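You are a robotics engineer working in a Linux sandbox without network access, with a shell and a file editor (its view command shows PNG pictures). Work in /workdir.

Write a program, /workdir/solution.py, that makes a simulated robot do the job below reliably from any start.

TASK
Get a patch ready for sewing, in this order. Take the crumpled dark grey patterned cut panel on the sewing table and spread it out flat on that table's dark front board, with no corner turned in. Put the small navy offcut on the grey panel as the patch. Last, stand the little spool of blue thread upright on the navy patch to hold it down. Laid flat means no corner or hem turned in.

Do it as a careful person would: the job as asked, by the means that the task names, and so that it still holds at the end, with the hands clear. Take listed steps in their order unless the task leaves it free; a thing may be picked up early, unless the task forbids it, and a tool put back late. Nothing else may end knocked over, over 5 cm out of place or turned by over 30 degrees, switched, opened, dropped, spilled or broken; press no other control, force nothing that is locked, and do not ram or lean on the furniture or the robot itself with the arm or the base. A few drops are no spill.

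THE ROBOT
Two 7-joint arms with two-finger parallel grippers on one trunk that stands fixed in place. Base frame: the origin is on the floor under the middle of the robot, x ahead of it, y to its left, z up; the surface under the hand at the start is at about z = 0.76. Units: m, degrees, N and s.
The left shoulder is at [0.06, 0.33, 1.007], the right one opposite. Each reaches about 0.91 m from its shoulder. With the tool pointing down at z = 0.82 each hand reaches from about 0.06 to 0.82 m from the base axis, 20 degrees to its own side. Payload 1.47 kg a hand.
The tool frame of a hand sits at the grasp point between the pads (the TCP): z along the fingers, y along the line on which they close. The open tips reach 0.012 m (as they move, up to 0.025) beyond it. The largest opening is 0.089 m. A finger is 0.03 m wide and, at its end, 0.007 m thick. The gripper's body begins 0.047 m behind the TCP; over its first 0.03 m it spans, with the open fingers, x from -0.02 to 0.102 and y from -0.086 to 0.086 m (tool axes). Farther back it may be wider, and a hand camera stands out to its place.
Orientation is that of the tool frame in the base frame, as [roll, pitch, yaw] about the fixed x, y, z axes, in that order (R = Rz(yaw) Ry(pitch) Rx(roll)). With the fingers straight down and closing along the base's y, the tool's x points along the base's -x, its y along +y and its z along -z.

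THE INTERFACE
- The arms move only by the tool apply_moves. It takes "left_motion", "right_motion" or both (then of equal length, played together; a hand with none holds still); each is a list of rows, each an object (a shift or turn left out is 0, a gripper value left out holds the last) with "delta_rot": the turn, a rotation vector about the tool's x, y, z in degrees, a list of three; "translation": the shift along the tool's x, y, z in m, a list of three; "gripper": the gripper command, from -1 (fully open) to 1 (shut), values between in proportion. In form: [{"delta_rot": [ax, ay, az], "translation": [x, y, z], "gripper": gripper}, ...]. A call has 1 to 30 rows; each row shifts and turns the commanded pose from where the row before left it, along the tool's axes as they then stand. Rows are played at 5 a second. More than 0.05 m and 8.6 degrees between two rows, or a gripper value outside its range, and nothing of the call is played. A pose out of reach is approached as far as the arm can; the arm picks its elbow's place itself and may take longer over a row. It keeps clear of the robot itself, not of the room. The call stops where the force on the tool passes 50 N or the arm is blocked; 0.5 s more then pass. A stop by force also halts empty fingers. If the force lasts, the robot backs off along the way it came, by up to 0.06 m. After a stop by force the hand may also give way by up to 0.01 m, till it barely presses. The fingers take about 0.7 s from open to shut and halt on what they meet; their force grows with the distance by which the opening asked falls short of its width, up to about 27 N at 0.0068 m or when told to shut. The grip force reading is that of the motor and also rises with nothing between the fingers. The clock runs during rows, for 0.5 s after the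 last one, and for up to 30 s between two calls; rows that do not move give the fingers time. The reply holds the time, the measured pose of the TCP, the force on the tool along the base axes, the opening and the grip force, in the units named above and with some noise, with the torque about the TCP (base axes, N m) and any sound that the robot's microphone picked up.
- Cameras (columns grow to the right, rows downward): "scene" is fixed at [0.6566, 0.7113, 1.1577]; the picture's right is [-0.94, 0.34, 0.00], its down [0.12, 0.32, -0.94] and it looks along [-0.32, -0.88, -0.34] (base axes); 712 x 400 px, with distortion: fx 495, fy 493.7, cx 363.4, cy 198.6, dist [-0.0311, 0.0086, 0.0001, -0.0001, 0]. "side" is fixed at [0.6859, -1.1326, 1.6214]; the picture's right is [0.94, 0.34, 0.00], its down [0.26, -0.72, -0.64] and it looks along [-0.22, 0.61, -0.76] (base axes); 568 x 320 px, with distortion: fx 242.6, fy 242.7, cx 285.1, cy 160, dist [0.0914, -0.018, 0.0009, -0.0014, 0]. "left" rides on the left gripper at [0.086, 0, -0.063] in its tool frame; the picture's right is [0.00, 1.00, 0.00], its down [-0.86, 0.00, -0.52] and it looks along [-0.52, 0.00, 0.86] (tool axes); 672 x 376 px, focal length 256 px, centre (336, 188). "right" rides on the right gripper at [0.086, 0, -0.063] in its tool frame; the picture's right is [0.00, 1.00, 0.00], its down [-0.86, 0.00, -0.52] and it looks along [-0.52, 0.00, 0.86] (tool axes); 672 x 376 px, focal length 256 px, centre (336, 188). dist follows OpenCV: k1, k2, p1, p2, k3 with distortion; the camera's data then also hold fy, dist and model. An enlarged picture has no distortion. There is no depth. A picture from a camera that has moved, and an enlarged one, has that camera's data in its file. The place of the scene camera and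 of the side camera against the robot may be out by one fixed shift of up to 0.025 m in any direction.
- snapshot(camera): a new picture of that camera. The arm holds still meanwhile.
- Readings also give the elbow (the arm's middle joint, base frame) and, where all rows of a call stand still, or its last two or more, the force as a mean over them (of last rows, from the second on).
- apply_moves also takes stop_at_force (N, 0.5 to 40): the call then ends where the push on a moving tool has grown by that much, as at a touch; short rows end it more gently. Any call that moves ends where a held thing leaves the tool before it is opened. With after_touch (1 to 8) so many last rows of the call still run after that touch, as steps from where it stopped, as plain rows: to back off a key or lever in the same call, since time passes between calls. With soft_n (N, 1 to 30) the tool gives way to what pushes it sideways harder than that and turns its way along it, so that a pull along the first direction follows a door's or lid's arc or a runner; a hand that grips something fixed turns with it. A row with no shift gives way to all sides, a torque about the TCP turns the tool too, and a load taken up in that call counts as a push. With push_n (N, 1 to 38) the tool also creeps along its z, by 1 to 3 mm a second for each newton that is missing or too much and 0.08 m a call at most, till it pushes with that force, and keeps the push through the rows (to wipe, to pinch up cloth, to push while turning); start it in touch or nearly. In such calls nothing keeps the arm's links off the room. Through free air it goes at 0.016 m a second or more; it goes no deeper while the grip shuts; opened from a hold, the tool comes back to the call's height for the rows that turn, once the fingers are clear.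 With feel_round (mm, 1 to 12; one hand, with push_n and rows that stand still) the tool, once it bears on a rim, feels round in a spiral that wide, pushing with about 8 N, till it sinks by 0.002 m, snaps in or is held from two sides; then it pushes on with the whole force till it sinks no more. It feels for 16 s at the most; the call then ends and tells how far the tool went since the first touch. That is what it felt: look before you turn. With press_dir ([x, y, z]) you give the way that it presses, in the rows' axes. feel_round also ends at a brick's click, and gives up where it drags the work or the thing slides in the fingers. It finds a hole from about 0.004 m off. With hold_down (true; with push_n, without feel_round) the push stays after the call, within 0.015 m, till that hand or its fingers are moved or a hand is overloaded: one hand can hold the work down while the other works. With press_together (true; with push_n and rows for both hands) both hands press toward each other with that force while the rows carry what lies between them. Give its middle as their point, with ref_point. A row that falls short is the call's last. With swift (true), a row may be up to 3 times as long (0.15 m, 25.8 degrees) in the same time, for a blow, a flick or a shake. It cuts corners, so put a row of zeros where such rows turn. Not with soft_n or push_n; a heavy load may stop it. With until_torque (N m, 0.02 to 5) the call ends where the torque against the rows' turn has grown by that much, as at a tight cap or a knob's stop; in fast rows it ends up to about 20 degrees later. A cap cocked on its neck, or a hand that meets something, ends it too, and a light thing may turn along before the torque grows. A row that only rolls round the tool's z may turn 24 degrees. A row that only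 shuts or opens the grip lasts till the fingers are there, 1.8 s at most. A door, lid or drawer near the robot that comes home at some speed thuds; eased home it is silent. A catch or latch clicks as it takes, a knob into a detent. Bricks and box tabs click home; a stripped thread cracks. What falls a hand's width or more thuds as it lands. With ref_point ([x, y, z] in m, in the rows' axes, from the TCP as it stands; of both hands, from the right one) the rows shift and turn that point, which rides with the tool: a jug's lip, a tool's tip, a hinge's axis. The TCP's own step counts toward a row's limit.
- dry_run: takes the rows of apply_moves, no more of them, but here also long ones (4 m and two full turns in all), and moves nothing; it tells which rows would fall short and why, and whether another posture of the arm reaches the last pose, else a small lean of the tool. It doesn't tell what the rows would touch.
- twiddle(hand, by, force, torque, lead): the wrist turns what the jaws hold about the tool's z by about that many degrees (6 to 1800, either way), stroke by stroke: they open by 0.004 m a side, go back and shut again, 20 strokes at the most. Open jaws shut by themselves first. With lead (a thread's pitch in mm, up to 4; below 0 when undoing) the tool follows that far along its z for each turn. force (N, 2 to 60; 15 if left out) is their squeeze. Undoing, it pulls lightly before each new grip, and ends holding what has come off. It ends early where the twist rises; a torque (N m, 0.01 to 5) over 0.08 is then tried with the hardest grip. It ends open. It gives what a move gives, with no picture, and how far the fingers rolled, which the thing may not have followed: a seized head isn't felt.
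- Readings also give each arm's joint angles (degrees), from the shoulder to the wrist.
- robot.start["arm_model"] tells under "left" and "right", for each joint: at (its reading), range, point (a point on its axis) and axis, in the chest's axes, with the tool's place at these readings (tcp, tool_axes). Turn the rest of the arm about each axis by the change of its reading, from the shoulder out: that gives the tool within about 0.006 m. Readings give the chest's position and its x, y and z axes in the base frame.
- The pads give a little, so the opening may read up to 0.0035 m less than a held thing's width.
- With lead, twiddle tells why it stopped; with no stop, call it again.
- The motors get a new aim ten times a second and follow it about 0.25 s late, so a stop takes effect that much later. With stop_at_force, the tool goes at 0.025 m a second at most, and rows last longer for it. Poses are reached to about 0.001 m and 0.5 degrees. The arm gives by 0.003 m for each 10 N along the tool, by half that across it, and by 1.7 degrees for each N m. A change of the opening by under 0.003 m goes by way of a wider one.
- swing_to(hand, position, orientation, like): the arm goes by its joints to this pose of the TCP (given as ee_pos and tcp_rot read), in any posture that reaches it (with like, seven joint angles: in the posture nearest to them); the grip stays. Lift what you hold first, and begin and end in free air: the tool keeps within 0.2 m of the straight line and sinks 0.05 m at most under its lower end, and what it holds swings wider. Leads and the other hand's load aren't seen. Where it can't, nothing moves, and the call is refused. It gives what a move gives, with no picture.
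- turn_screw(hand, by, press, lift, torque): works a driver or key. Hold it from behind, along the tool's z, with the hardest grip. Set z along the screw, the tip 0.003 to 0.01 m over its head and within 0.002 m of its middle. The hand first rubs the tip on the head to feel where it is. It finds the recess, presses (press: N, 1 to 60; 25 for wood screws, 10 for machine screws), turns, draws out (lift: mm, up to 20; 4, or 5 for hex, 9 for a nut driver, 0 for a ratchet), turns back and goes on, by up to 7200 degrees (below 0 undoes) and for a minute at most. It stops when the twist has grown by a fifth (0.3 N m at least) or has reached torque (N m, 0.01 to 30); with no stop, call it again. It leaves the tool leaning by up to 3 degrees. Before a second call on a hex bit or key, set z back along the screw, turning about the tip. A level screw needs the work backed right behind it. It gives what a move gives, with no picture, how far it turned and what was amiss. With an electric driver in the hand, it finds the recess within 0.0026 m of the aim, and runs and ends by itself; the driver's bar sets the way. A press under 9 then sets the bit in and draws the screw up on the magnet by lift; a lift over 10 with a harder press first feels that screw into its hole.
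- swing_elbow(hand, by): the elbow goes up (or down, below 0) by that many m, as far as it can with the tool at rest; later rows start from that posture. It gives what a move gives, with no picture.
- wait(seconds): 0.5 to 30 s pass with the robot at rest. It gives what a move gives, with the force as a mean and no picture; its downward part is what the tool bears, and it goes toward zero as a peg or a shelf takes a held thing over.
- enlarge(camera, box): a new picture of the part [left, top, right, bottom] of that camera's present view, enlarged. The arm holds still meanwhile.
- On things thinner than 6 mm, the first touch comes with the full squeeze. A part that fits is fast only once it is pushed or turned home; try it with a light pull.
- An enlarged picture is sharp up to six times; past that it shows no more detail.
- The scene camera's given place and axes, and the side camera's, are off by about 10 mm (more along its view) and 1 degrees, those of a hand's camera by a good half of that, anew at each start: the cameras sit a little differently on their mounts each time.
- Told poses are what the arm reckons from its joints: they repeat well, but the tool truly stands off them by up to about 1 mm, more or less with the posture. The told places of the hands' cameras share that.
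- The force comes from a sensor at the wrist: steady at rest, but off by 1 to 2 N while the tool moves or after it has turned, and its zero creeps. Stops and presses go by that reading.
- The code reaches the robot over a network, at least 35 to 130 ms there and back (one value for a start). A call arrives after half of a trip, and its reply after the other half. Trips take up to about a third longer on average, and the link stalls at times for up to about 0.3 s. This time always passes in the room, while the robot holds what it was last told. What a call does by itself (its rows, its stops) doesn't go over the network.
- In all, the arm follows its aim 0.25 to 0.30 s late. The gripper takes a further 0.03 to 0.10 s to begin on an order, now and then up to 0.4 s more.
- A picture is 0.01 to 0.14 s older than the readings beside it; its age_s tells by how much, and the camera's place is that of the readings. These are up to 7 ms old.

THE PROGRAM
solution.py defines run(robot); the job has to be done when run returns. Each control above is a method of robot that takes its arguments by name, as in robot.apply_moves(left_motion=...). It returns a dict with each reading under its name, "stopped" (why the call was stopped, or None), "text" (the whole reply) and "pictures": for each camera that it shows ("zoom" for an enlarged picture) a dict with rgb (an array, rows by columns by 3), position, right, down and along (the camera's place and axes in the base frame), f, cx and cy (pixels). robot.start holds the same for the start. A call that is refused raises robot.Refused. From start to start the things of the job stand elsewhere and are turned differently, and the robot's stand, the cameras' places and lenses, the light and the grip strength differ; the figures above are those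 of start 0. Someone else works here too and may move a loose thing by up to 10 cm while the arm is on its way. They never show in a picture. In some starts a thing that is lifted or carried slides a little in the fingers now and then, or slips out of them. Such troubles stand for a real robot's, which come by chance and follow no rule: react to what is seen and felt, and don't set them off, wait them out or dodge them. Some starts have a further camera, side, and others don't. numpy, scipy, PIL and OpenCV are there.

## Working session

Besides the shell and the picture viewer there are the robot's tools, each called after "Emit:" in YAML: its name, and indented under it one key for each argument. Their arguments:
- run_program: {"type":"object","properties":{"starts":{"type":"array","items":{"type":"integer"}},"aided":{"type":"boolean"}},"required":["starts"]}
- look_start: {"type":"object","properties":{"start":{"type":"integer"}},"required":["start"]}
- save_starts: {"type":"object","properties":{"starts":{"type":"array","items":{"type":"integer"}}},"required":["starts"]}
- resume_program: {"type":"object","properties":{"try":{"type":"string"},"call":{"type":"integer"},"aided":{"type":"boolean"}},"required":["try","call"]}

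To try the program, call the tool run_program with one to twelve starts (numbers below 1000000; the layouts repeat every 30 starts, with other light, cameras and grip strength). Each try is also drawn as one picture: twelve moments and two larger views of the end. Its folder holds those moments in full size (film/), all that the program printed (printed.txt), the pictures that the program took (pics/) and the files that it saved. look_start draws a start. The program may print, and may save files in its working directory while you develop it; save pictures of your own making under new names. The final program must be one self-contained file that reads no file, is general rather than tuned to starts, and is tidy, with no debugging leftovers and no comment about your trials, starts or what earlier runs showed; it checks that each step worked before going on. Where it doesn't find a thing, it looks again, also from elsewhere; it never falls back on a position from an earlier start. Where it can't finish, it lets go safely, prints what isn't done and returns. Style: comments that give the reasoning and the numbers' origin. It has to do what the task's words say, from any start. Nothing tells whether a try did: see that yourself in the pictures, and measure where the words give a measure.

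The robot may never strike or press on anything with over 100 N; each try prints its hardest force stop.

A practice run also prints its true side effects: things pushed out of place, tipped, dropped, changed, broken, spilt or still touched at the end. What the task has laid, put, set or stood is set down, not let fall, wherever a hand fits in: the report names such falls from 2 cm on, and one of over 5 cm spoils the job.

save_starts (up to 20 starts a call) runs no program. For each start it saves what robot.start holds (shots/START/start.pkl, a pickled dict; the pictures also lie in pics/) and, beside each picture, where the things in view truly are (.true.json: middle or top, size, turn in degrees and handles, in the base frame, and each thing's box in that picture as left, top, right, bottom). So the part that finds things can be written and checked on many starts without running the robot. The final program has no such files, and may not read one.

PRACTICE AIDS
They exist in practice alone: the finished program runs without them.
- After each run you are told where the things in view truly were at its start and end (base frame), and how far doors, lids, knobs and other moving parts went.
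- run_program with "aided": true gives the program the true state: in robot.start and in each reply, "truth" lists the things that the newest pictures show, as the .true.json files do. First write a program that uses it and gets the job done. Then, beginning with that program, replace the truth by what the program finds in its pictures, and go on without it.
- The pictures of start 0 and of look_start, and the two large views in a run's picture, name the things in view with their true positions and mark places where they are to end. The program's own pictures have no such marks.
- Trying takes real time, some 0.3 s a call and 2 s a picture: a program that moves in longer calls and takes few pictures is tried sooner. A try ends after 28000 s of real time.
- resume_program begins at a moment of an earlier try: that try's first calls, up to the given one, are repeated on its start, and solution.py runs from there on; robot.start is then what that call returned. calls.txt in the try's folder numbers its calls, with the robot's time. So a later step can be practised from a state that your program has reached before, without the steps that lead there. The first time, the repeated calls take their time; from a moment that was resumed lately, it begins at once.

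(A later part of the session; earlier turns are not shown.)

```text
truly, at the end (base frame, m): grey cut panel middle [0.378, 0.017, 0.761], its own corners [[0.29, 0.087, 0.76], [0.3, -0.058, 0.762], [0.465, -0.051, 0.763], [0.455, 0.092, 0.76]], 100% lying open; dark front board top [0.405, -0.46, 0.76], turned -90.0 degrees; navy offcut middle [0.38, 0.023, 0.762], its own corners [[0.339, 0.046, 0.762], [0.353, -0.012, 0.764], [0.421, -0.001, 0.761], [0.407, 0.057, 0.764]], 100% lying open; thread spool middle [0.38, 0.023, 0.783], turned 29.0 degrees; phone connector middle [0.603, 0.151, 0.763], turned -89.0 degrees; pair of shorts middle [0.69, -0.064, 0.773], its own corners (two of the hem, then the upper outer ends) [[0.511, 0.048, 0.762], [0.525, -0.205, 0.763], [0.86, -0.128, 0.792], [0.862, 0.024, 0.778]], the middle of its top edge [0.857, -0.054, 0.768], 68% lying open; small printed cut panel middle [0.735, 0.009, 0.767], its own corners [[0.655, 0.079, 0.763], [0.652, -0.044, 0.76], [0.805, -0.036, 0.761], [0.808, 0.086, 0.774]], 64% lying open; large thread cone middle [0.737, 0.252, 1.004], turned -90.0 degrees; red cut panel middle [0.671, 0.346, 0.77], its own corners [[0.588, 0.39, 0.76], [0.602, 0.222, 0.76], [0.739, 0.311, 0.796], [0.751, 0.445, 0.76]], 54% lying open; charging cable middle [0.759, 0.147, 0.796]
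truly, parts that move: left needle tension knob turns from 0 (shut) to 180 (open) degrees: 90 at the start, 90 to 90 on the way, 90 at the end; oil filler lid turns from 0 (shut) to 110 (open) degrees: -0 at the start, -0 to -0 on the way, -0 at the end; middle needle tension knob turns from 0 (shut) to 180 (open) degrees: 90 at the start, 90 to 90 on the way, 90 at the end; right needle tension knob turns from 0 (shut) to 180 (open) degrees: 90 at the start, 90 to 90 on the way, 90 at the end; needle bar slides from 0 (shut) to 18 (open) mm: 0 at the start, 0 to 0 on the way, 0 at the end; spreader tension knob turns from 0 (shut) to 180 (open) degrees: 90 at the start, 90 to 90 on the way, 90 at the end; looper cover door turns from 0 (shut) to 80 (open) degrees: -0 at the start, -0 to -0 on the way, -0 at the end; presser foot slides from 0 (shut) to 8 (open) mm: -0 at the start, -0 to -0 on the way, -0 at the end
Done: the panel lies flat on the board, the patch on it, and the spool stands on the patch.

start 1045: the program ran to its end; ended at 134 s after 92 calls; force stops 0; side effects: none; picture: runs/021_start1045/film.png
truly, at the start (base frame, m): grey cut panel middle [0.582, 0.131, 0.769], its own corners [[0.505, 0.182, 0.76], [0.5, 0.08, 0.76], [0.653, 0.084, 0.76], [0.665, 0.165, 0.761]], 59% lying open; dark front board top [0.355, -0.41, 0.76], turned -90.0 degrees; navy offcut middle [0.38, -0.292, 0.761], its own corners [[0.341, -0.264, 0.76], [0.349, -0.323, 0.761], [0.418, -0.321, 0.76], [0.41, -0.263, 0.767]], 100% lying open; thread spool middle [0.456, -0.409, 0.781], turned -80.0 degrees; left needle tension knob middle [0.608, -0.453, 1.031], turned to 90.0 degrees (shut 0.0, open 180.0); middle needle tension knob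 middle [0.608, -0.475, 0.979], turned to 90.0 degrees (shut 0.0, open 180.0); thread spool middle [0.407, -0.36, 0.781], turned -90.0 degrees; right needle tension knob middle [0.614, -0.495, 0.936], turned to 90.0 degrees (shut 0.0, open 180.0); oil filler lid middle [0.686, -0.335, 1.058], turned to -0.0 degrees (shut 0.0, open 110.0); phone middle [0.605, -0.274, 0.818], turned 90.0 degrees; spreader tension knob middle [0.613, -0.508, 0.889], turned to 90.0 degrees (shut 0.0, open 180.0); pair of shorts middle [0.64, -0.014, 0.773], its own corners (two of the hem, then the upper outer ends) [[0.463, 0.1, 0.762], [0.475, -0.155, 0.763], [0.81, -0.078, 0.792], [0.812, 0.074, 0.778]], the middle of its top edge [0.807, -0.004, 0.768], 67% lying open; looper cover door middle [0.626, -0.396, 0.812], turned to -0.0 degrees (shut 0.0, open 80.0); looper tension knob middle [0.604, -0.515, 0.851], turned to 90.0 degrees (shut 0.0, open 180.0); foot pressure knob middle [0.702, -0.199, 1.074], turned to 90.0 degrees (shut 0.0, open 180.0); folded steel cover middle [0.593, -0.378, 0.764], turned -90.0 degrees
truly, at the end (base frame, m): grey cut panel middle [0.333, 0.07, 0.761], its own corners [[0.242, 0.137, 0.761], [0.257, -0.008, 0.762], [0.422, 0.005, 0.763], [0.407, 0.148, 0.76]], 100% lying open; dark front board top [0.355, -0.41, 0.76], turned -90.0 degrees; navy offcut middle [0.333, 0.07, 0.762], its own corners [[0.294, 0.096, 0.763], [0.303, 0.038, 0.763], [0.372, 0.042, 0.762], [0.364, 0.102, 0.762]], 100% lying open; thread spool middle [0.331, 0.072, 0.783], turned -82.0 degrees; phone connector middle [0.553, 0.201, 0.763], turned -89.0 degrees; pair of shorts middle [0.64, -0.014, 0.773], its own corners (two of the hem, then the upper outer ends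) [[0.462, 0.099, 0.762], [0.475, -0.155, 0.763], [0.81, -0.078, 0.792], [0.812, 0.074, 0.778]], the middle of its top edge [0.807, -0.004, 0.768], 68% lying open; large thread cone middle [0.687, 0.302, 1.004], turned -90.0 degrees; red cut panel middle [0.621, 0.396, 0.77], its own corners [[0.538, 0.44, 0.76], [0.552, 0.272, 0.76], [0.689, 0.362, 0.796], [0.701, 0.495, 0.76]], 54% lying open; small printed cut panel middle [0.685, 0.059, 0.767], its own corners [[0.605, 0.129, 0.762], [0.602, 0.006, 0.76], [0.755, 0.014, 0.761], [0.759, 0.136, 0.774]], 64% lying open; charging cable middle [0.709, 0.197, 0.796]; needle bar middle [0.688, -0.202, 0.883], slid to 0.0 (shut 0.0, open 0.018); narrow printed cut panel middle [0.731, -0.041, 0.77], its own corners [[0.653, 0.032, 0.769], [0.68, -0.112, 0.785], [0.805, -0.089, 0.791], [0.782, 0.017, 0.783]], 57% lying open; foot pressure knob middle [0.702, -0.199, 1.074], turned to 90.0 degrees (shut 0.0, open 180.0); mottled offcut middle [0.704, 0.312, 0.772], its own corners [[0.639, 0.345, 0.76], [0.637, 0.276, 0.766], [0.757, 0.276, 0.795], [0.759, 0.372, 0.762]], 54% lying open; presser foot middle [0.697, -0.202, 0.853], slid to -0.0 (shut 0.0, open 0.008)
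truly, parts that move: left needle tension knob turns from 0 (shut) to 180 (open) degrees: 90 at the start, 90 to 90 on the way, 90 at the end; middle needle tension knob turns from 0 (shut) to 180 (open) degrees: 90 at the start, 90 to 90 on the way, 90 at the end; right needle tension knob turns from 0 (shut) to 180 (open) degrees: 90 at the start, 90 to 90 on the way, 90 at the end; oil filler lid turns from 0 (shut) to 110 (open) degrees: -0 at the start, -0 to -0 on the way, -0 at the end; spreader tension knob turns from 0 (shut) to 180 (open) degrees: 90 at the start, 90 to 90 on the way, 90 at the end; looper cover door turns from 0 (shut) to 80 (open) degrees: -0 at the start, -0 to -0 on the way, -0 at the end; looper tension knob turns from 0 (shut) to 180 (open) degrees: 90 at the start, 90 to 90 on the way, 90 at the end; foot pressure knob turns from 0 (shut) to 180 (open) degrees: 90 at the start, 90 to 90 on the way, 90 at the end
Done: the panel lies flat on the board, the patch on it, and the spool stands on the patch.
```

```bash
cd /workdir; wc -l dev/main.py; sed -n 1,330p dev/main.py
```

```text
899 dev/main.py
"""Spread the grey panel on the dark board, lay the navy offcut on it, stand the blue spool on that.

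Everything is found with the two hand cameras, which are first calibrated on the table itself.
The left hand pinches the panel, draws it onto the board and strokes its pleats out; the panel
stays in touch with the table, since a hanging cloth curls up and lands on its own corners.
The right hand then brings the offcut and the spool. Each step is a loop of looking, acting and
looking again, so a thing that was moved or has slipped is simply found and fetched anew.

Lengths are in m, angles in degrees, places in the base frame.
"""
import contextlib
from collections import namedtuple

import cv2
import numpy as np
from scipy import ndimage
from scipy.optimize import least_squares
from scipy.spatial.transform import Rotation

# Sizes of the furniture and the things, as measured.
TABLE = 0.76
CLOTH = TABLE + 0.002  # the face of a cloth that lies flat
BOARD_DEPTH = 0.30
PANEL_SIZE = (0.165, 0.145)
OFFCUT_SIZE = (0.069, 0.059)
SPOOL_HEIGHT, SPOOL_RADIUS, THREAD_RADIUS, FLANGE = 0.043, 0.014, 0.0123, 0.004

# The gripper, and the heights of its TCP that follow from it.
OPEN = 0.089
TOUCH = TABLE + 0.025  # nearly shut fingertips, 0.025 beyond the TCP, meet the table
HOVER = TABLE + 0.10  # the tips pass 0.03 over a spool and the camera sees what lies under them
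SPOOL_GRIP = TOUCH + 0.011  # the pads cover three quarters of a spool and the tips stay off any cloth
SPOOL_GAP = 0.052  # 0.012 to spare on either side of a spool
BERTH = 0.062  # room to a spool's axis: 0.04 for fingers or load, its radius, 0.008 to spare
FOLD = 0.0008  # the opening reads 0.002 on a fold of cloth and 0 on nothing
PRESS = 4.0  # N; well over the force sensor's error of 2 N, and light enough for cloth to slide

STEPS = ("spreading the grey panel", "laying the navy patch on it", "standing the blue spool on the patch")


class Trouble(Exception):
    """The job cannot go on."""


def unit(angle):
    return np.array([np.cos(np.radians(angle)), np.sin(np.radians(angle))])


def bearing(vector):
    return np.degrees(np.arctan2(vector[1], vector[0]))


def apart(a, b):
    return np.linalg.norm(np.subtract(a, b), axis=-1)


def off_line(point, a, b):
    """Distance of a point from the stretch (or stretches) a-b."""
    run = np.subtract(b, a)
    share = ((point - a) * run).sum(-1) / np.maximum((run * run).sum(-1), 1e-9)
    return apart(point, a + np.clip(share, 0, 1)[..., None] * run)


# ---------------------------------------------------------------- cameras

class View:
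    """A hand camera's picture, its pose corrected by the error of the mount (shift, turn)."""

    def __init__(self, picture, error):
        axes = np.column_stack([picture[k] for k in ("right", "down", "along")])
        self.rgb, self.f = picture["rgb"].astype(np.float32), picture["f"]
        self.eye = np.asarray(picture["position"]) + axes @ error[:3]
        self.axes = axes @ Rotation.from_rotvec(error[3:]).as_matrix()
        self.centre = np.array([picture["cx"], picture["cy"]]) - 0.5  # as an array index
        self.clear = np.ones(self.rgb.shape[:2], np.float32)  # 0 where the fingers are in the way
        for finger in picture["fingers"]:
            cv2.fillConvexPoly(self.clear, cv2.convexHull(self.pixel(finger).astype(np.int32)), 0)
        # Blueness, redness and lightness. As log ratios the first two hardly change with shade
        # or exposure; the 8 grey levels added keep the grain of dark parts down.
        r, g, b = np.moveaxis(np.log(cv2.GaussianBlur(self.rgb, (0, 0), 0.8) + 8), -1, 0)
        self.tint = np.dstack([b - (r + g) / 2, r - g, (r + g + b) / 3])

    def pixel(self, points):
        d = (points - self.eye) @ self.axes
        return self.centre + self.f * d[..., :2] / np.maximum(d[..., 2:], 1e-3)

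    def ray(self, pixels):
        d = (pixels - self.centre) / self.f @ self.axes[:, :2].T + self.axes[:, 2]
        return d / np.linalg.norm(d, axis=-1, keepdims=True)

    def place(self, pixel, z):
        """Where (x, y) a pixel's ray comes down to the height z."""
        ray = self.ray(pixel)
        return (self.eye + ray * (z - self.eye[2]) / min(ray[2], -1e-3))[:2]


class Plan:
    """A view redrawn on the table as seen from straight above: rows run along x, columns along y."""

    def __init__(self, view, low, high, cell=0.001):
        self.low, self.cell = np.asarray(low, float), cell
        shape = np.rint((np.asarray(high) - self.low) / cell).astype(int)
        points = self.point(np.moveaxis(np.indices(shape), 0, -1))
        pixels = view.pixel(np.insert(points, 2, CLOTH, axis=-1)).astype(np.float32)
        self.rgb, self.tint = (cv2.remap(a, pixels, None, cv2.INTER_LINEAR, borderMode=cv2.BORDER_REPLICATE)
                               for a in (view.rgb, view.tint))
        self.seen = cv2.remap(view.clear, pixels, None, cv2.INTER_LINEAR) > 0.99

    def point(self, cells):
        return self.low + self.cell * np.asarray(cells, float)


def peak_offset(s):
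    """Where the top of a 3 x 3 patch of scores lies from its middle; NaN on a ridge, which has none."""
    slope = np.array([s[2, 1] - s[0, 1], s[1, 2] - s[1, 0]]) / 2
    mixed = (s[2, 2] + s[0, 0] - s[0, 2] - s[2, 0]) / 4
    bend = np.array([[s[2, 1] + s[0, 1] - 2 * s[1, 1], mixed], [mixed, s[1, 2] + s[1, 0] - 2 * s[1, 1]]])
    return -np.linalg.solve(bend, slope) if np.linalg.eigvalsh(bend).max() < -0.01 else np.nan


def track(views):
    """Pixels [view, feature] of features of the first view that others show too; NaN where lost.

    On the table plane the views differ by little more than a shift, so patches can be matched.
    """
    half, search = 9, 30  # cells: patches of 24 mm, sought within 37 mm
    y = views[0].eye[1]
    plans = [Plan(v, (0.2, y - 0.45), (0.95, y + 0.45), 0.00125) for v in views]
    greys = [cv2.GaussianBlur(np.sqrt(p.rgb.mean(-1)), (0, 0), 1.0) for p in plans]
    inside = [ndimage.minimum_filter(p.seen, 2 * half + 1, mode="constant") for p in plans]
    m = half + search
    allowed = np.pad(inside[0][m:-m, m:-m], m).astype(np.uint8)
    corners = cv2.goodFeaturesToTrack(greys[0], 500, 0.004, 7, mask=allowed, blockSize=7)
    if corners is None:
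        raise Trouble("a hand camera shows nothing")
    corners = corners[:, 0, ::-1].astype(int)
    cells = np.full((len(views), len(corners), 2), np.nan)
    cells[0] = corners
    for n, (r, c) in enumerate(corners):
        patch = greys[0][r - half:r + half + 1, c - half:c + half + 1]
        for k in range(1, len(views)):
            score = cv2.matchTemplate(greys[k][r - m:r + m + 1, c - m:c + m + 1], patch, cv2.TM_CCOEFF_NORMED)
            _, best, _, (j, i) = cv2.minMaxLoc(score[1:-1, 1:-1])
            at = (r + i + 1 - search, c + j + 1 - search)
            if best > 0.88 and inside[k][at]:
                cells[k, n] = np.add(at, peak_offset(score[i:i + 3, j:j + 3].astype(float)))
    cells = cells[:, np.isfinite(cells[..., 0]).sum(0) >= 2]
    return np.array([v.pixel(np.insert(p.point(c), 2, CLOTH, axis=1)) for v, p, c in zip(views, plans, cells)])


def mount_error(pictures):
    """The shift and turn of a camera on its mount with which its rays to each feature meet."""
    spread = np.array([0.005, 0.005, 0.008, 0.01, 0.01, 0.01])  # the mount's tolerance, m and rad

    def misses(error, pixels):
        rays, eyes, frames = [], [], []
        for view, seen in zip(nominal, pixels):
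            frames.append(view.axes @ Rotation.from_rotvec(error[3:]).as_matrix() @ view.axes.T)
            rays.append(view.ray(np.nan_to_num(seen)) @ frames[-1].T)
            eyes.append(view.eye + view.axes @ error[:3])
        rays = np.array(rays)
        across = (np.eye(3) - rays[..., None] * rays[..., None, :]) * np.isfinite(pixels[..., :1, None])
        points = np.linalg.solve(across.sum(0), np.einsum("vnij,vj->ni", across, eyes)[..., None])[..., 0]
        return np.nan_to_num([v.pixel(v.eye + (points - e) @ f) for v, e, f in zip(nominal, eyes, frames)] - pixels)

    error = np.zeros(6)
    nominal = [View(p, error) for p in pictures]
    for gate, soft in ((15.0, 1.0), (1.5, 0.25)):  # px: a rough pass, then one without false matches
        pixels = track([View(p, error) for p in pictures])
        pixels = pixels[:, np.abs(misses(error, pixels)).max((0, 2)) < gate]
        if pixels.shape[1] < 2 * len(error):
            raise Trouble("a hand camera shows too little to be calibrated")
        error = spread * least_squares(lambda u: np.append(misses(u * spread, pixels), 0.1 * u),
                                       error / spread, loss="cauchy", f_scale=soft).x
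    return error


# ---------------------------------------------------------------- finding things

def find_seam(view):
    """The x at which the dark board meets the table's pale top: the longest step from dark to pale."""
    plan = Plan(view, (0.35, view.eye[1] - 0.5), (0.8, view.eye[1] + 0.2), 0.002)
    light = np.where(plan.seen, plan.tint[..., 2], np.nan)
    votes = np.where(light[6:] - light[:-6] > 0.4, np.nan_to_num(light[4:-2] - light[2:-4]), 0).sum(1)
    return plan.point((votes.argmax() + 3, 0))[0] if votes.max() > 20 else None


def read_pale_top(views, seam):
    """The tint of the pale top just behind the seam, and the y at which it ends on the left.

    This top is the cameras' white card: all colour limits below are counted from its tint.
    """
    plans = [Plan(v, (seam - 0.06, -0.9), (seam + 0.018, 0.6), 0.002) for v in views]
    seen = np.array([p.seen.all(0) & (p.rgb[-3].max(-1) < 250) for p in plans])
    strips = np.array([np.median(p.tint[-6:], axis=0) for p in plans])
    pale = seen & (strips[..., 2] > np.array([p.tint[0, :, 2] for p in plans]) + 0.5)
    if pale.sum() < 30:
        raise Trouble("the table's pale top was not found")
    cool = strips[..., 0] - strips[..., 1]  # pink cloth, wood and the next table are all warmer
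    white = np.median(strips[pale & (cool > np.percentile(cool[pale], 90) - 0.05)], axis=0)
    pale &= np.abs(strips - white)[..., :2].max(-1) < 0.05
    rim = seen & (strips[..., 0] - white[0] < -0.65) & (np.abs(strips[..., 1] - white[1] - 0.5) < 0.25)
    top, rim = (ndimage.binary_opening(2 * m.sum(0) > seen.sum(0), np.ones(4)) for m in (pale, rim))
    top &= np.cumsum(rim & (np.cumsum(top) > 0)) == 0  # beyond its orange wooden rim lies the next table
    return white * (1, 1, 0), plans[0].point((0, len(top) - top[::-1].argmax()))[1]


class Cloth:
    """The outline of a cloth, and how it compares with that cloth lying flat."""

    def __init__(self, plan, mask, size):
        contours, _ = cv2.findContours(mask.astype(np.uint8), cv2.RETR_EXTERNAL, cv2.CHAIN_APPROX_NONE)
        cells = max(contours, key=len)[:, 0, ::-1]
        self.outline, self.centre = plan.point(cells), plan.point(ndimage.center_of_mass(mask))
        self.in_view = ndimage.binary_erosion(plan.seen, iterations=3)[tuple(cells.T)].mean()  # of the outline
        self.share = mask.sum() * plan.cell ** 2 / np.prod(size)
        self.box = cv2.boxPoints(cv2.minAreaRect(self.outline.astype(np.float32))).astype(float)

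    def corners(self):
        """The four tips, and how far each falls short of where the two hems beside it would meet."""
        hull = cv2.convexHull(self.outline.astype(np.float32))[:, 0].astype(float)
        way = np.cumsum(apart(hull, np.roll(hull, 1, axis=0)))
        ring = np.column_stack([np.interp(np.arange(600) / 600, way / way[-1], h, period=1) for h in hull.T])
        tips = apart(self.box[:, None], ring).argmin(1)
        a, b, c, d = (np.insert(ring[(tips + k) % 600], 2, 1, axis=1) for k in (-55, -22, 22, 55))
        meets = np.cross(np.cross(a, b), np.cross(c, d))
        return ring[tips], apart(meets[:, None, :2] / meets[:, None, 2:], self.outline).min(1)

    def sides(self):
        """Middle, outward normal and length of each side of the enclosing box."""
        for a, b in zip(self.box, np.roll(self.box, 1, axis=0)):
            yield (a + b) / 2, unit(bearing(a + b - 2 * self.box.mean(0))), apart(a, b)

    def depth(self, point):
        """How far inside the outline a point lies; negative outside."""
        return cv2.pointPolygonTest(self.outline.astype(np.float32), tuple(map(float, point)), True)

    def rim(self, start, direction):
        """The last point of the cloth on the line from start in that direction."""
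        offsets = self.outline - start
        aside = np.abs(offsets @ (-direction[1], direction[0]))
        return start + direction * (offsets[aside < aside.min() + 0.003] @ direction).max()


def parts(mask, least):
    """The connected parts of a mask with at least so many cells, the largest first."""
    labels, _ = ndimage.label(mask)
    sizes = np.bincount(labels.ravel())
    return (labels == n for n in np.argsort(-sizes) if n and sizes[n] >= least)


def find_panel(view, low, high):
    """The panel's grey has a blueness of 0.10, the board -0.11 and its sheen 0; red figures tell it from steel."""
    plan = Plan(view, low, high)
    blue, red, _ = np.moveaxis(cv2.GaussianBlur(plan.tint, (0, 0), 1.5), -1, 0)
    figures = (red > 0.25) & (blue > -0.7 * red)
    cloth = ndimage.binary_fill_holes(((blue > 0.06) | figures) & plan.seen)
    for core in parts(ndimage.binary_opening(cloth, iterations=3), 2500):  # a tenth of the panel
        if 0.05 < np.median(blue[core]) < 0.2 and 0.002 < figures[core].mean() < 0.3:
            # The rim is the sharpest change of colour within 6 mm of that core.
            seeds = np.where(ndimage.binary_dilation(core, iterations=6), 0, 1).astype(np.int32)
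            seeds[ndimage.binary_erosion(core, iterations=2)] = 2
            colour = cv2.GaussianBlur(plan.tint, (0, 0), 0.8) * (250, 100, 80) + (128, 100, -220)
            inside = cv2.watershed(np.clip(colour, 0, 255).astype(np.uint8), seeds) == 2
            return Cloth(plan, inside, PANEL_SIZE)
    return None


def find_offcut(view, low, high):
    """Navy has a blueness of 0.42 with as much red as green; blue thread and print lack the red."""
    plan = Plan(view, low, high)
    blue, red, _ = np.moveaxis(cv2.GaussianBlur(plan.tint, (0, 0), 0.8), -1, 0)
    navy = ndimage.binary_opening((blue > 0.23) & (np.abs(red + 0.04) < 0.17) & plan.seen, np.ones((4, 4)))
    for group in parts(ndimage.binary_dilation(navy, iterations=6), 1500):  # a spool on it splits it in two
        part = navy & group
        if part.sum() > 800 and np.median(blue[part]) > 0.3:  # a fifth of the offcut
            hull = np.zeros(navy.shape, np.uint8)  # takes in the pale figure on the offcut's edge
            cv2.fillConvexPoly(hull, cv2.convexHull(cv2.findNonZero(part.astype(np.uint8))), 1)
            return Cloth(plan, hull > 0, OFFCUT_SIZE)
    return None


Spool = namedtuple("Spool", "centre heading blue fit")  # heading: of a lying spool, top to foot; else None


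def draw_spool(view, pose, origin, shape):
    """A spool as the view would show it (1 flange, 2 thread): standing at (x, y) or lying at (x, y, heading)."""
    lying = len(pose) > 2
    centre = np.append(pose[:2], TABLE + (SPOOL_RADIUS if lying else SPOOL_HEIGHT / 2))
    axis = np.append(unit(pose[2]), 0) if lying else np.array([0.0, 0.0, 1.0])
    across = np.array([0.0, 0.0, 1.0] if lying else [1.0, 0.0, 0.0])
    ring = unit(np.arange(0, 360, 18)).T @ [across, np.cross(axis, across)]
    axis *= np.sign(axis @ (view.eye - centre))  # far parts are painted first
    outer, inner = SPOOL_HEIGHT / 2, SPOOL_HEIGHT / 2 - FLANGE
    image = np.zeros(shape, np.uint8)
    for ends, radius, label in (((-outer, -inner), SPOOL_RADIUS, 1), ((-inner, inner), THREAD_RADIUS, 2),
                                ((inner, outer), SPOOL_RADIUS, 1)):
        pixels = view.pixel(np.vstack([centre + end * axis + radius * ring for end in ends])) - origin
        cv2.fillConvexPoly(image, cv2.convexHull(np.rint(16 * pixels).astype(np.int32)), label, shift=4)
    return image


def fit_spool(view, blob, thread, flange, guess):
    """The pose near the guess whose drawing covers the blob and lies on the right colours.

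    Also returns how well it does so (0 to 1) and how much lighter the flanges are than what is around.
    """
    middle = np.append(guess, TABLE + SPOOL_RADIUS)
    reach = 0.06 * view.f / ((middle - view.eye) @ view.axes[:, 2])
    origin = np.maximum(view.pixel(middle) - reach, 0).astype(int)
    window = tuple(slice(o, o + int(2 * reach)) for o in origin[::-1])
    size, blob, thread, flange = np.count_nonzero(blob), blob[window], thread[window], flange[window]
    light, clear = view.tint[..., 2][window], view.clear[window].astype(np.uint8)

    def cover(pose):
        image = draw_spool(view, pose, origin, blob.shape) * clear
        on_flange = np.count_nonzero(flange & (image == 1))
        matched = on_flange + np.count_nonzero(thread & (image == 2))
        union = np.count_nonzero(image) + size - np.count_nonzero(image[blob])
        return matched / union * np.sqrt(on_flange / max(np.count_nonzero(image == 1), 1))

    def climb(pose):
        best = cover(pose)
        for step in (0.008, 0.004, 0.002, 0.001, 0.0005):
            steps = np.diag([step, step, 2500 * step][:len(pose)])
            while True:
                trials = np.vstack([pose + steps, pose - steps])
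                scores = [cover(trial) for trial in trials]
                if max(scores) <= best:
                    break
```

```bash
cd /workdir; sed -n 330,620p dev/main.py
```

```text
                    break
                pose, best = trials[np.argmax(scores)], max(scores)
        return pose, best

    pose, _ = max((climb(p) for p in [guess] + [np.append(guess, h) for h in (0, 45, 90, 135)]), key=lambda r: r[1])
    image = draw_spool(view, pose, origin, blob.shape) * clear
    # Blur wipes out thin parts, so the verdict leaves the rims out and forgives a sliver of thread.
    flanges, body = (ndimage.binary_erosion(image == n) for n in (1, 2))
    around = ndimage.binary_dilation(image, iterations=6) & ~ndimage.binary_dilation(image, iterations=3)
    if not flanges.any() or not around.any():
        return pose, 0.0, 0.0
    fit = (flange[flanges].mean() * (thread[body].sum() + 150) / (body.sum() + 150)
           * np.count_nonzero(blob[ndimage.binary_dilation(image)]) / size)
    return pose, fit, np.median(light[flanges]) - np.percentile(light[around], 75)


def top_to_foot(view, centre, heading):
    """A lying spool's heading from its top to its foot: only the top's face has a hole, dark in its middle."""
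    if unit(heading) @ (view.eye[:2] - centre) > 0:
        heading += 180
    aside, up = np.mgrid[-0.008:0.0081:0.001, -0.005:0.0051:0.001]
    face = np.dstack([centre - SPOOL_HEIGHT / 2 * unit(heading) + aside[..., None] * unit(heading + 90),
                      TABLE + SPOOL_RADIUS + up])
    light = cv2.remap(view.tint[..., 2], view.pixel(face).astype(np.float32), None, cv2.INTER_LINEAR)
    dip = (np.minimum(light[:-12], light[12:]) - light[6:-6]).max()
    return heading if dip > 0.15 else heading + 180  # the wood's grain stays under 0.1


def find_spools(view, low, high):
    """The spools in view, best fit first: blue thread between wooden flanges, or red between white ones."""
    blue, red, light = np.moveaxis(view.tint, -1, 0)
    light = light - np.percentile(light, 30)  # against the board, which fills much of any view
    wood = (light > 0.2) & (blue < -0.22) & (red > 0.13) & (red < 0.4)
    shaded_wood = (blue < -0.3) & (red > 0.17) & (red < 0.45)
    white = (light > 0.6) & (np.abs(blue) < 0.2) & (red < 0.25)
    spools = []
    # The search starts from plain thread colour, or from a flange, which hides the thread from above
    # and then has to stand out all round. Blur pales the thread's rim, so the fit takes a laxer limit.
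    for is_blue, seeds, height, least, thread, flange in (
            (True, (blue > 0.35) & (red < -0.22), SPOOL_RADIUS, -np.inf, blue > 0.1, wood | shaded_wood),
            (True, wood, SPOOL_HEIGHT, 0.35, blue > 0.1, wood),
            (False, red > 0.6, SPOOL_RADIUS, -np.inf, red > 0.35, white),
            (False, white, SPOOL_HEIGHT, 0.35, red > 0.35, white)):
        for blob in parts(seeds & (view.clear > 0), 30):
            pixels = np.argwhere(blob)[:, ::-1]
            guess = view.place(pixels.mean(0), TABLE + height)
            width = 2 * SPOOL_RADIUS * view.f / ((np.append(guess, TABLE + height) - view.eye) @ view.axes[:, 2])
            cut_off = pixels.min() < 3 or (pixels.max(0) + 3 >= blob.shape[::-1]).any()
            if cut_off or (guess < low).any() or (guess > high).any() or not 0.2 < len(pixels) / width ** 2 < 2.5:
                continue
            pose, fit, contrast = fit_spool(view, blob, thread, flange, guess)
            if fit > 0.6 and contrast > least:
                heading = top_to_foot(view, pose[:2], pose[2]) if len(pose) > 2 else None
                spools.append(Spool(pose[:2], heading, is_blue, fit))
    return sorted(spools, key=lambda s: -s.fit)


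def thread_share(view, pixels):
    """How much of these pixels blue thread fills; a mere sliver is given the benefit of the doubt.

    Between the fingers the flanges are too shaded to go by.
    """
    return (np.count_nonzero(view.tint[..., 0][tuple(pixels.T)] > 0.18) + 100) / (len(pixels) + 100)


# ---------------------------------------------------------------- moving

class Hand:
    """One arm with its gripper and camera.

    The fingers point down. At yaw 0 they close along y, with the camera on the robot's side;
    a positive lean points the camera more steeply down.
    """

    def __init__(self, robot, side):
        self.robot, self.side, self.reply = robot, side, robot.start
        self.outward = 1 if side == "left" else -1
        self.shoulder = np.array(robot.start["arm_model"][side]["point"][0][:2])
        self.error, self.white = np.zeros(6), np.zeros(3)

    @property
    def position(self):
        return np.array(self.reply[self.side + "_ee_pos"])

    @property
    def angles(self):
        """Roll, pitch and yaw of the tool frame, the yaw counted on without a jump as the last joint turns."""
        least = np.array([0, -180, self.outward * (self.reply[self.side + "_joint angles"][6] + 180)])
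        return (self.reply[self.side + "_tcp_rot"] - least) % 360 + least

    @property
    def gap(self):
        return self.reply[self.side + "_finger_gap"]

    def yaw_at(self, *places, wish=0.0, period=None, spare=2):
        """The yaw nearest to the wish that leaves the wrist so many degrees to spare at all those places.

        The last joint meets its stop 5 degrees outward of the bearing from the shoulder. With a
        period, the wish counts alike at such intervals, and the first one within reach is taken.
        """
        limit = max(self.outward * bearing(p - self.shoulder) for p in places) + 5 + spare
        wish *= self.outward
        if period:
            least = max(limit - 15, -45)
            wish = (wish - least) % period + least
        return self.outward * max(wish, limit)

    def play(self, rows, **options):
        """Play the rows; returns why they were stopped, or None."""
        for first in range(0, len(rows), 30):
            self.reply = self.robot.apply_moves(**{self.side + "_motion": rows[first:first + 30]}, **options)
            if self.reply["stopped"]:
                break
        return self.reply["stopped"]

    def move(self, xy=None, z=None, yaw=None, lean=0.0, gap=None, step=0.045, **options):
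        """Go straight to a pose, by that step a row; what is left out stays as it is."""
        here, now = self.position, self.angles
        shift = np.append(here[:2] if xy is None else xy, here[2] if z is None else z) - here
        then = now if yaw is None else np.array([180, -lean, 180 + yaw])
        count = int(max(np.linalg.norm(shift) / step, np.abs(then - now).sum() / 8.0)) + 1
        frames = Rotation.from_euler("xyz", np.linspace(now, then, count + 1), degrees=True)
        rows = [{"translation": frames[k].inv().apply(shift / count).tolist(),
                 "delta_rot": (frames[k].inv() * frames[k + 1]).as_rotvec(degrees=True).tolist()}
                for k in range(count)]
        if gap is not None:
            rows[0]["gripper"] = 1 - 2 * gap / OPEN
        return self.play(rows + [{"translation": [0, 0, 0]}], **options)  # the last row lets the arm settle

    def rise(self):
        """Lift the hand clear of everything that stands on the board."""
        if self.position[2] < HOVER - 0.01:
            self.move(z=HOVER, step=0.02)

    def unwind(self):
        """In free air before the shoulder, put the elbow straight up: the posture that yaw_at counts on."""
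        xy, z = self.shoulder + (0.29, 0), TABLE + 0.29
        self.rise()
        self.move(xy, z)
        with contextlib.suppress(self.robot.Refused):  # then the arm goes on as it is
            self.reply = self.robot.swing_to(hand=self.side, position=[*xy.tolist(), z],
                                             orientation=[180, 0, -120 * self.outward],
                                             like=[0, -35, 0, 138, 0, 77, -120])

    def travel(self, xy, z, yaw, lean=0.0, gap=OPEN):
        """Take the empty hand to a pose; if a joint runs into its stop, unwind the arm and go again."""
        for prepare in (self.rise, self.unwind):
            prepare()
            self.move(xy, z, yaw, lean, gap)
            if apart(self.position, [*xy, z]) < 0.006:
                return
        raise Trouble(f"the {self.side} hand cannot get to {np.round([*xy, z], 3)}")

    def grip(self, *gaps, **options):
        """Take the fingers through these openings, one a row."""
        return self.play([{"gripper": float(1 - 2 * gap / OPEN)} for gap in gaps], **options)

    def touch(self, z=TOUCH, margin=0.012):
        """Lower the hand till it, or what it holds, meets the surface expected at this TCP height."""
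        if self.position[2] > z + margin + 0.004:
            self.move(z=z + margin, step=0.015)
        for _ in range(3):  # the sensor's own error can end a descent early
            self.move(z=z - 0.008, step=0.005, stop_at_force=2.5)
            if self.position[2] < z + 0.006:
                break

    def picture(self, reply):
        """The hand's picture in a reply, with the corners of a solid round each finger and its links."""
        inner = self.gap / 2 - 0.002
        corners = np.array([(x, y, z) for x in (-0.017, 0.017) for y, z in
                            ((inner, 0.026), (inner + 0.016, 0.026), (inner, -0.04), (inner + 0.04, -0.04))])
        frame = Rotation.from_euler("xyz", self.angles, degrees=True)
        fingers = [self.position + frame.apply(corners * (1, side, 1)) for side in (1, -1)]
        return dict(reply["pictures"][self.side], fingers=fingers)

    def snapshot(self):
        return self.picture(self.robot.snapshot(camera=self.side))

    def view(self, picture=None):
        """A picture, by default a new one, corrected for the camera's mount and colour cast."""
        view = View(picture or self.snapshot(), self.error)
        view.tint -= self.white
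        return view


# ---------------------------------------------------------------- the job

class Job:
    def __init__(self, robot):
        self.left, self.right = Hand(robot, "left"), Hand(robot, "right")
        self.seam = self.end = None  # x of the board's far edge, y of its left end
        self.low = self.high = None  # the part of the table in which things are looked for
        self.panel = self.offcut = self.spool = self.red_spool = None  # as last seen
        self.step = 0  # the one being worked on

    # ------------------------------------------------------------ looking

    def survey(self):
        """Calibrate both cameras, measure the table and note where the things are."""
        pictures = {}
        for hand, y in ((self.right, -0.31), (self.left, 0.06)):
            # Turning and leaning between the pictures is what shows a shift of the camera.
            # The last pose overlooks that hand's half of the board.
            pictures[hand] = [hand.snapshot()]
            hand.unwind()
            for xy, z, yaw, lean in (((0.40, y), 0.97, 60, -10), ((0.38, y), 0.93, 15, -15),
                                     ((0.36, y + 0.06), 1.05, 0, 15)):
                hand.travel(xy, z, hand.outward * yaw, lean)
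                pictures[hand].append(hand.snapshot())
            hand.error = mount_error(pictures[hand])
        seams = [seam for seam in (find_seam(self.right.view(p)) for p in pictures[self.right]) if seam]
        if not seams:
            raise Trouble("the dark board was not found")
        self.seam = np.median(seams)
        self.right.white, _ = read_pale_top([self.right.view(p) for p in pictures[self.right]], self.seam)
        self.left.white, self.end = read_pale_top([self.left.view(p) for p in pictures[self.left]], self.seam)
        self.low = np.array([self.seam - BOARD_DEPTH - 0.02, self.end - 1.2])
        self.high = np.array([self.seam + 0.25, self.end + 0.03])
        for hand, taken in pictures.items():
            for picture in taken:
                self.note(hand.view(picture))
        for name in ("panel", "offcut", "spool", "red_spool"):  # the red spool matters only as an obstacle
            if not getattr(self, name) and not self.search(name) and name != "red_spool":
                raise Trouble(f"the {name} was not found")

    def note(self, view, to_grip=None):
        """Remember what a view shows; returns the names of the things in it."""
        low = np.maximum(self.low, view.eye[:2] - 0.35)
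        high = np.maximum(np.minimum(self.high, view.eye[:2] + (0.55, 0.35)), low + 0.05)
        spools = find_spools(view, low, np.minimum(high, (self.seam + 0.1, np.inf)))
        found = {"panel": find_panel(view, low, high), "offcut": find_offcut(view, low, high),
                 "spool": next((s for s in spools if s.blue), None),
                 "red_spool": next((s for s in spools if not s.blue), None)}
        for name, thing in found.items():
            # A cloth cut off by the picture's edge or a finger only hints at where to look,
            # though for a grip it does not matter if one corner is hidden.
            if isinstance(thing, Cloth) and thing.in_view < (0.7 if name == to_grip else 0.95):
                known, found[name] = getattr(self, name), None
                if known and apart(known.centre, thing.centre) < apart(known.centre, known.box[0]):
                    continue
            if thing:
                setattr(self, name, thing)
        return {name for name, thing in found.items() if thing}

    def overlook(self, hand, xy, z=TABLE + 0.19):
        """Look steeply down on a place. The hand stays over the board, clear of machine and thread cones."""
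        xy = (np.clip(xy[0] + 0.03, 0.32, self.seam - 0.06), xy[1])
        hand.travel(xy, z, hand.yaw_at(xy), 12)
        return self.note(hand.view())

    def search(self, name):
        """Look for a thing from places all along the board, first over its near half, then over its far one."""
        for x in (self.seam - 0.21, self.seam - 0.10):
            for hand, back in ((self.left, 0.1), (self.left, 0.3), (self.right, 0.5), (self.right, 0.7),
                               (self.right, 0.9)):
                self.make_way(hand)
                if name in self.overlook(hand, (x, self.end - back), TABLE + 0.26):
                    return True
        return False

    def locate(self, hand, name, near=None):
        """See a thing afresh: where it is expected, where it was last glimpsed, or else anywhere."""
        if near is None or name not in self.overlook(hand, near):
            known = getattr(self, name)
            if not (known and name in self.overlook(hand, known.centre) or self.search(name)):
                raise Trouble(f"the {name} was not found")
            self.make_way(hand)
        return getattr(self, name)

    def hover(self, hand, name, aim):
        """Bring the hand over a thing till a picture from there shows it still in place.

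        aim(thing) gives the place and the yaw for the fingers; the last of them are returned.
        """
        for _ in range(5):
            xy, yaw = aim(getattr(self, name))
            hand.travel(xy, HOVER, yaw)
            if name not in self.note(hand.view(), to_grip=name):
                self.locate(hand, name)
            new_xy, new_yaw = aim(getattr(self, name))
            if apart(new_xy, xy) < 0.015:
                if abs(new_yaw - yaw) > 10 or hand.position[2] > HOVER + 0.01:
                    hand.travel(new_xy, HOVER, new_yaw)  # up here a wide turn sweeps nothing away
                return new_xy, new_yaw
        raise Trouble(f"the {name} could not be pinned down")

    # ------------------------------------------------------------ handling

    def make_way(self, hand):
        """Take the other hand aside, 0.3 from the middle of where this one works."""
        other, y = (self.right, min(self.end - 0.58, -0.35)) if hand is self.left else (self.left, self.end + 0.18)
```

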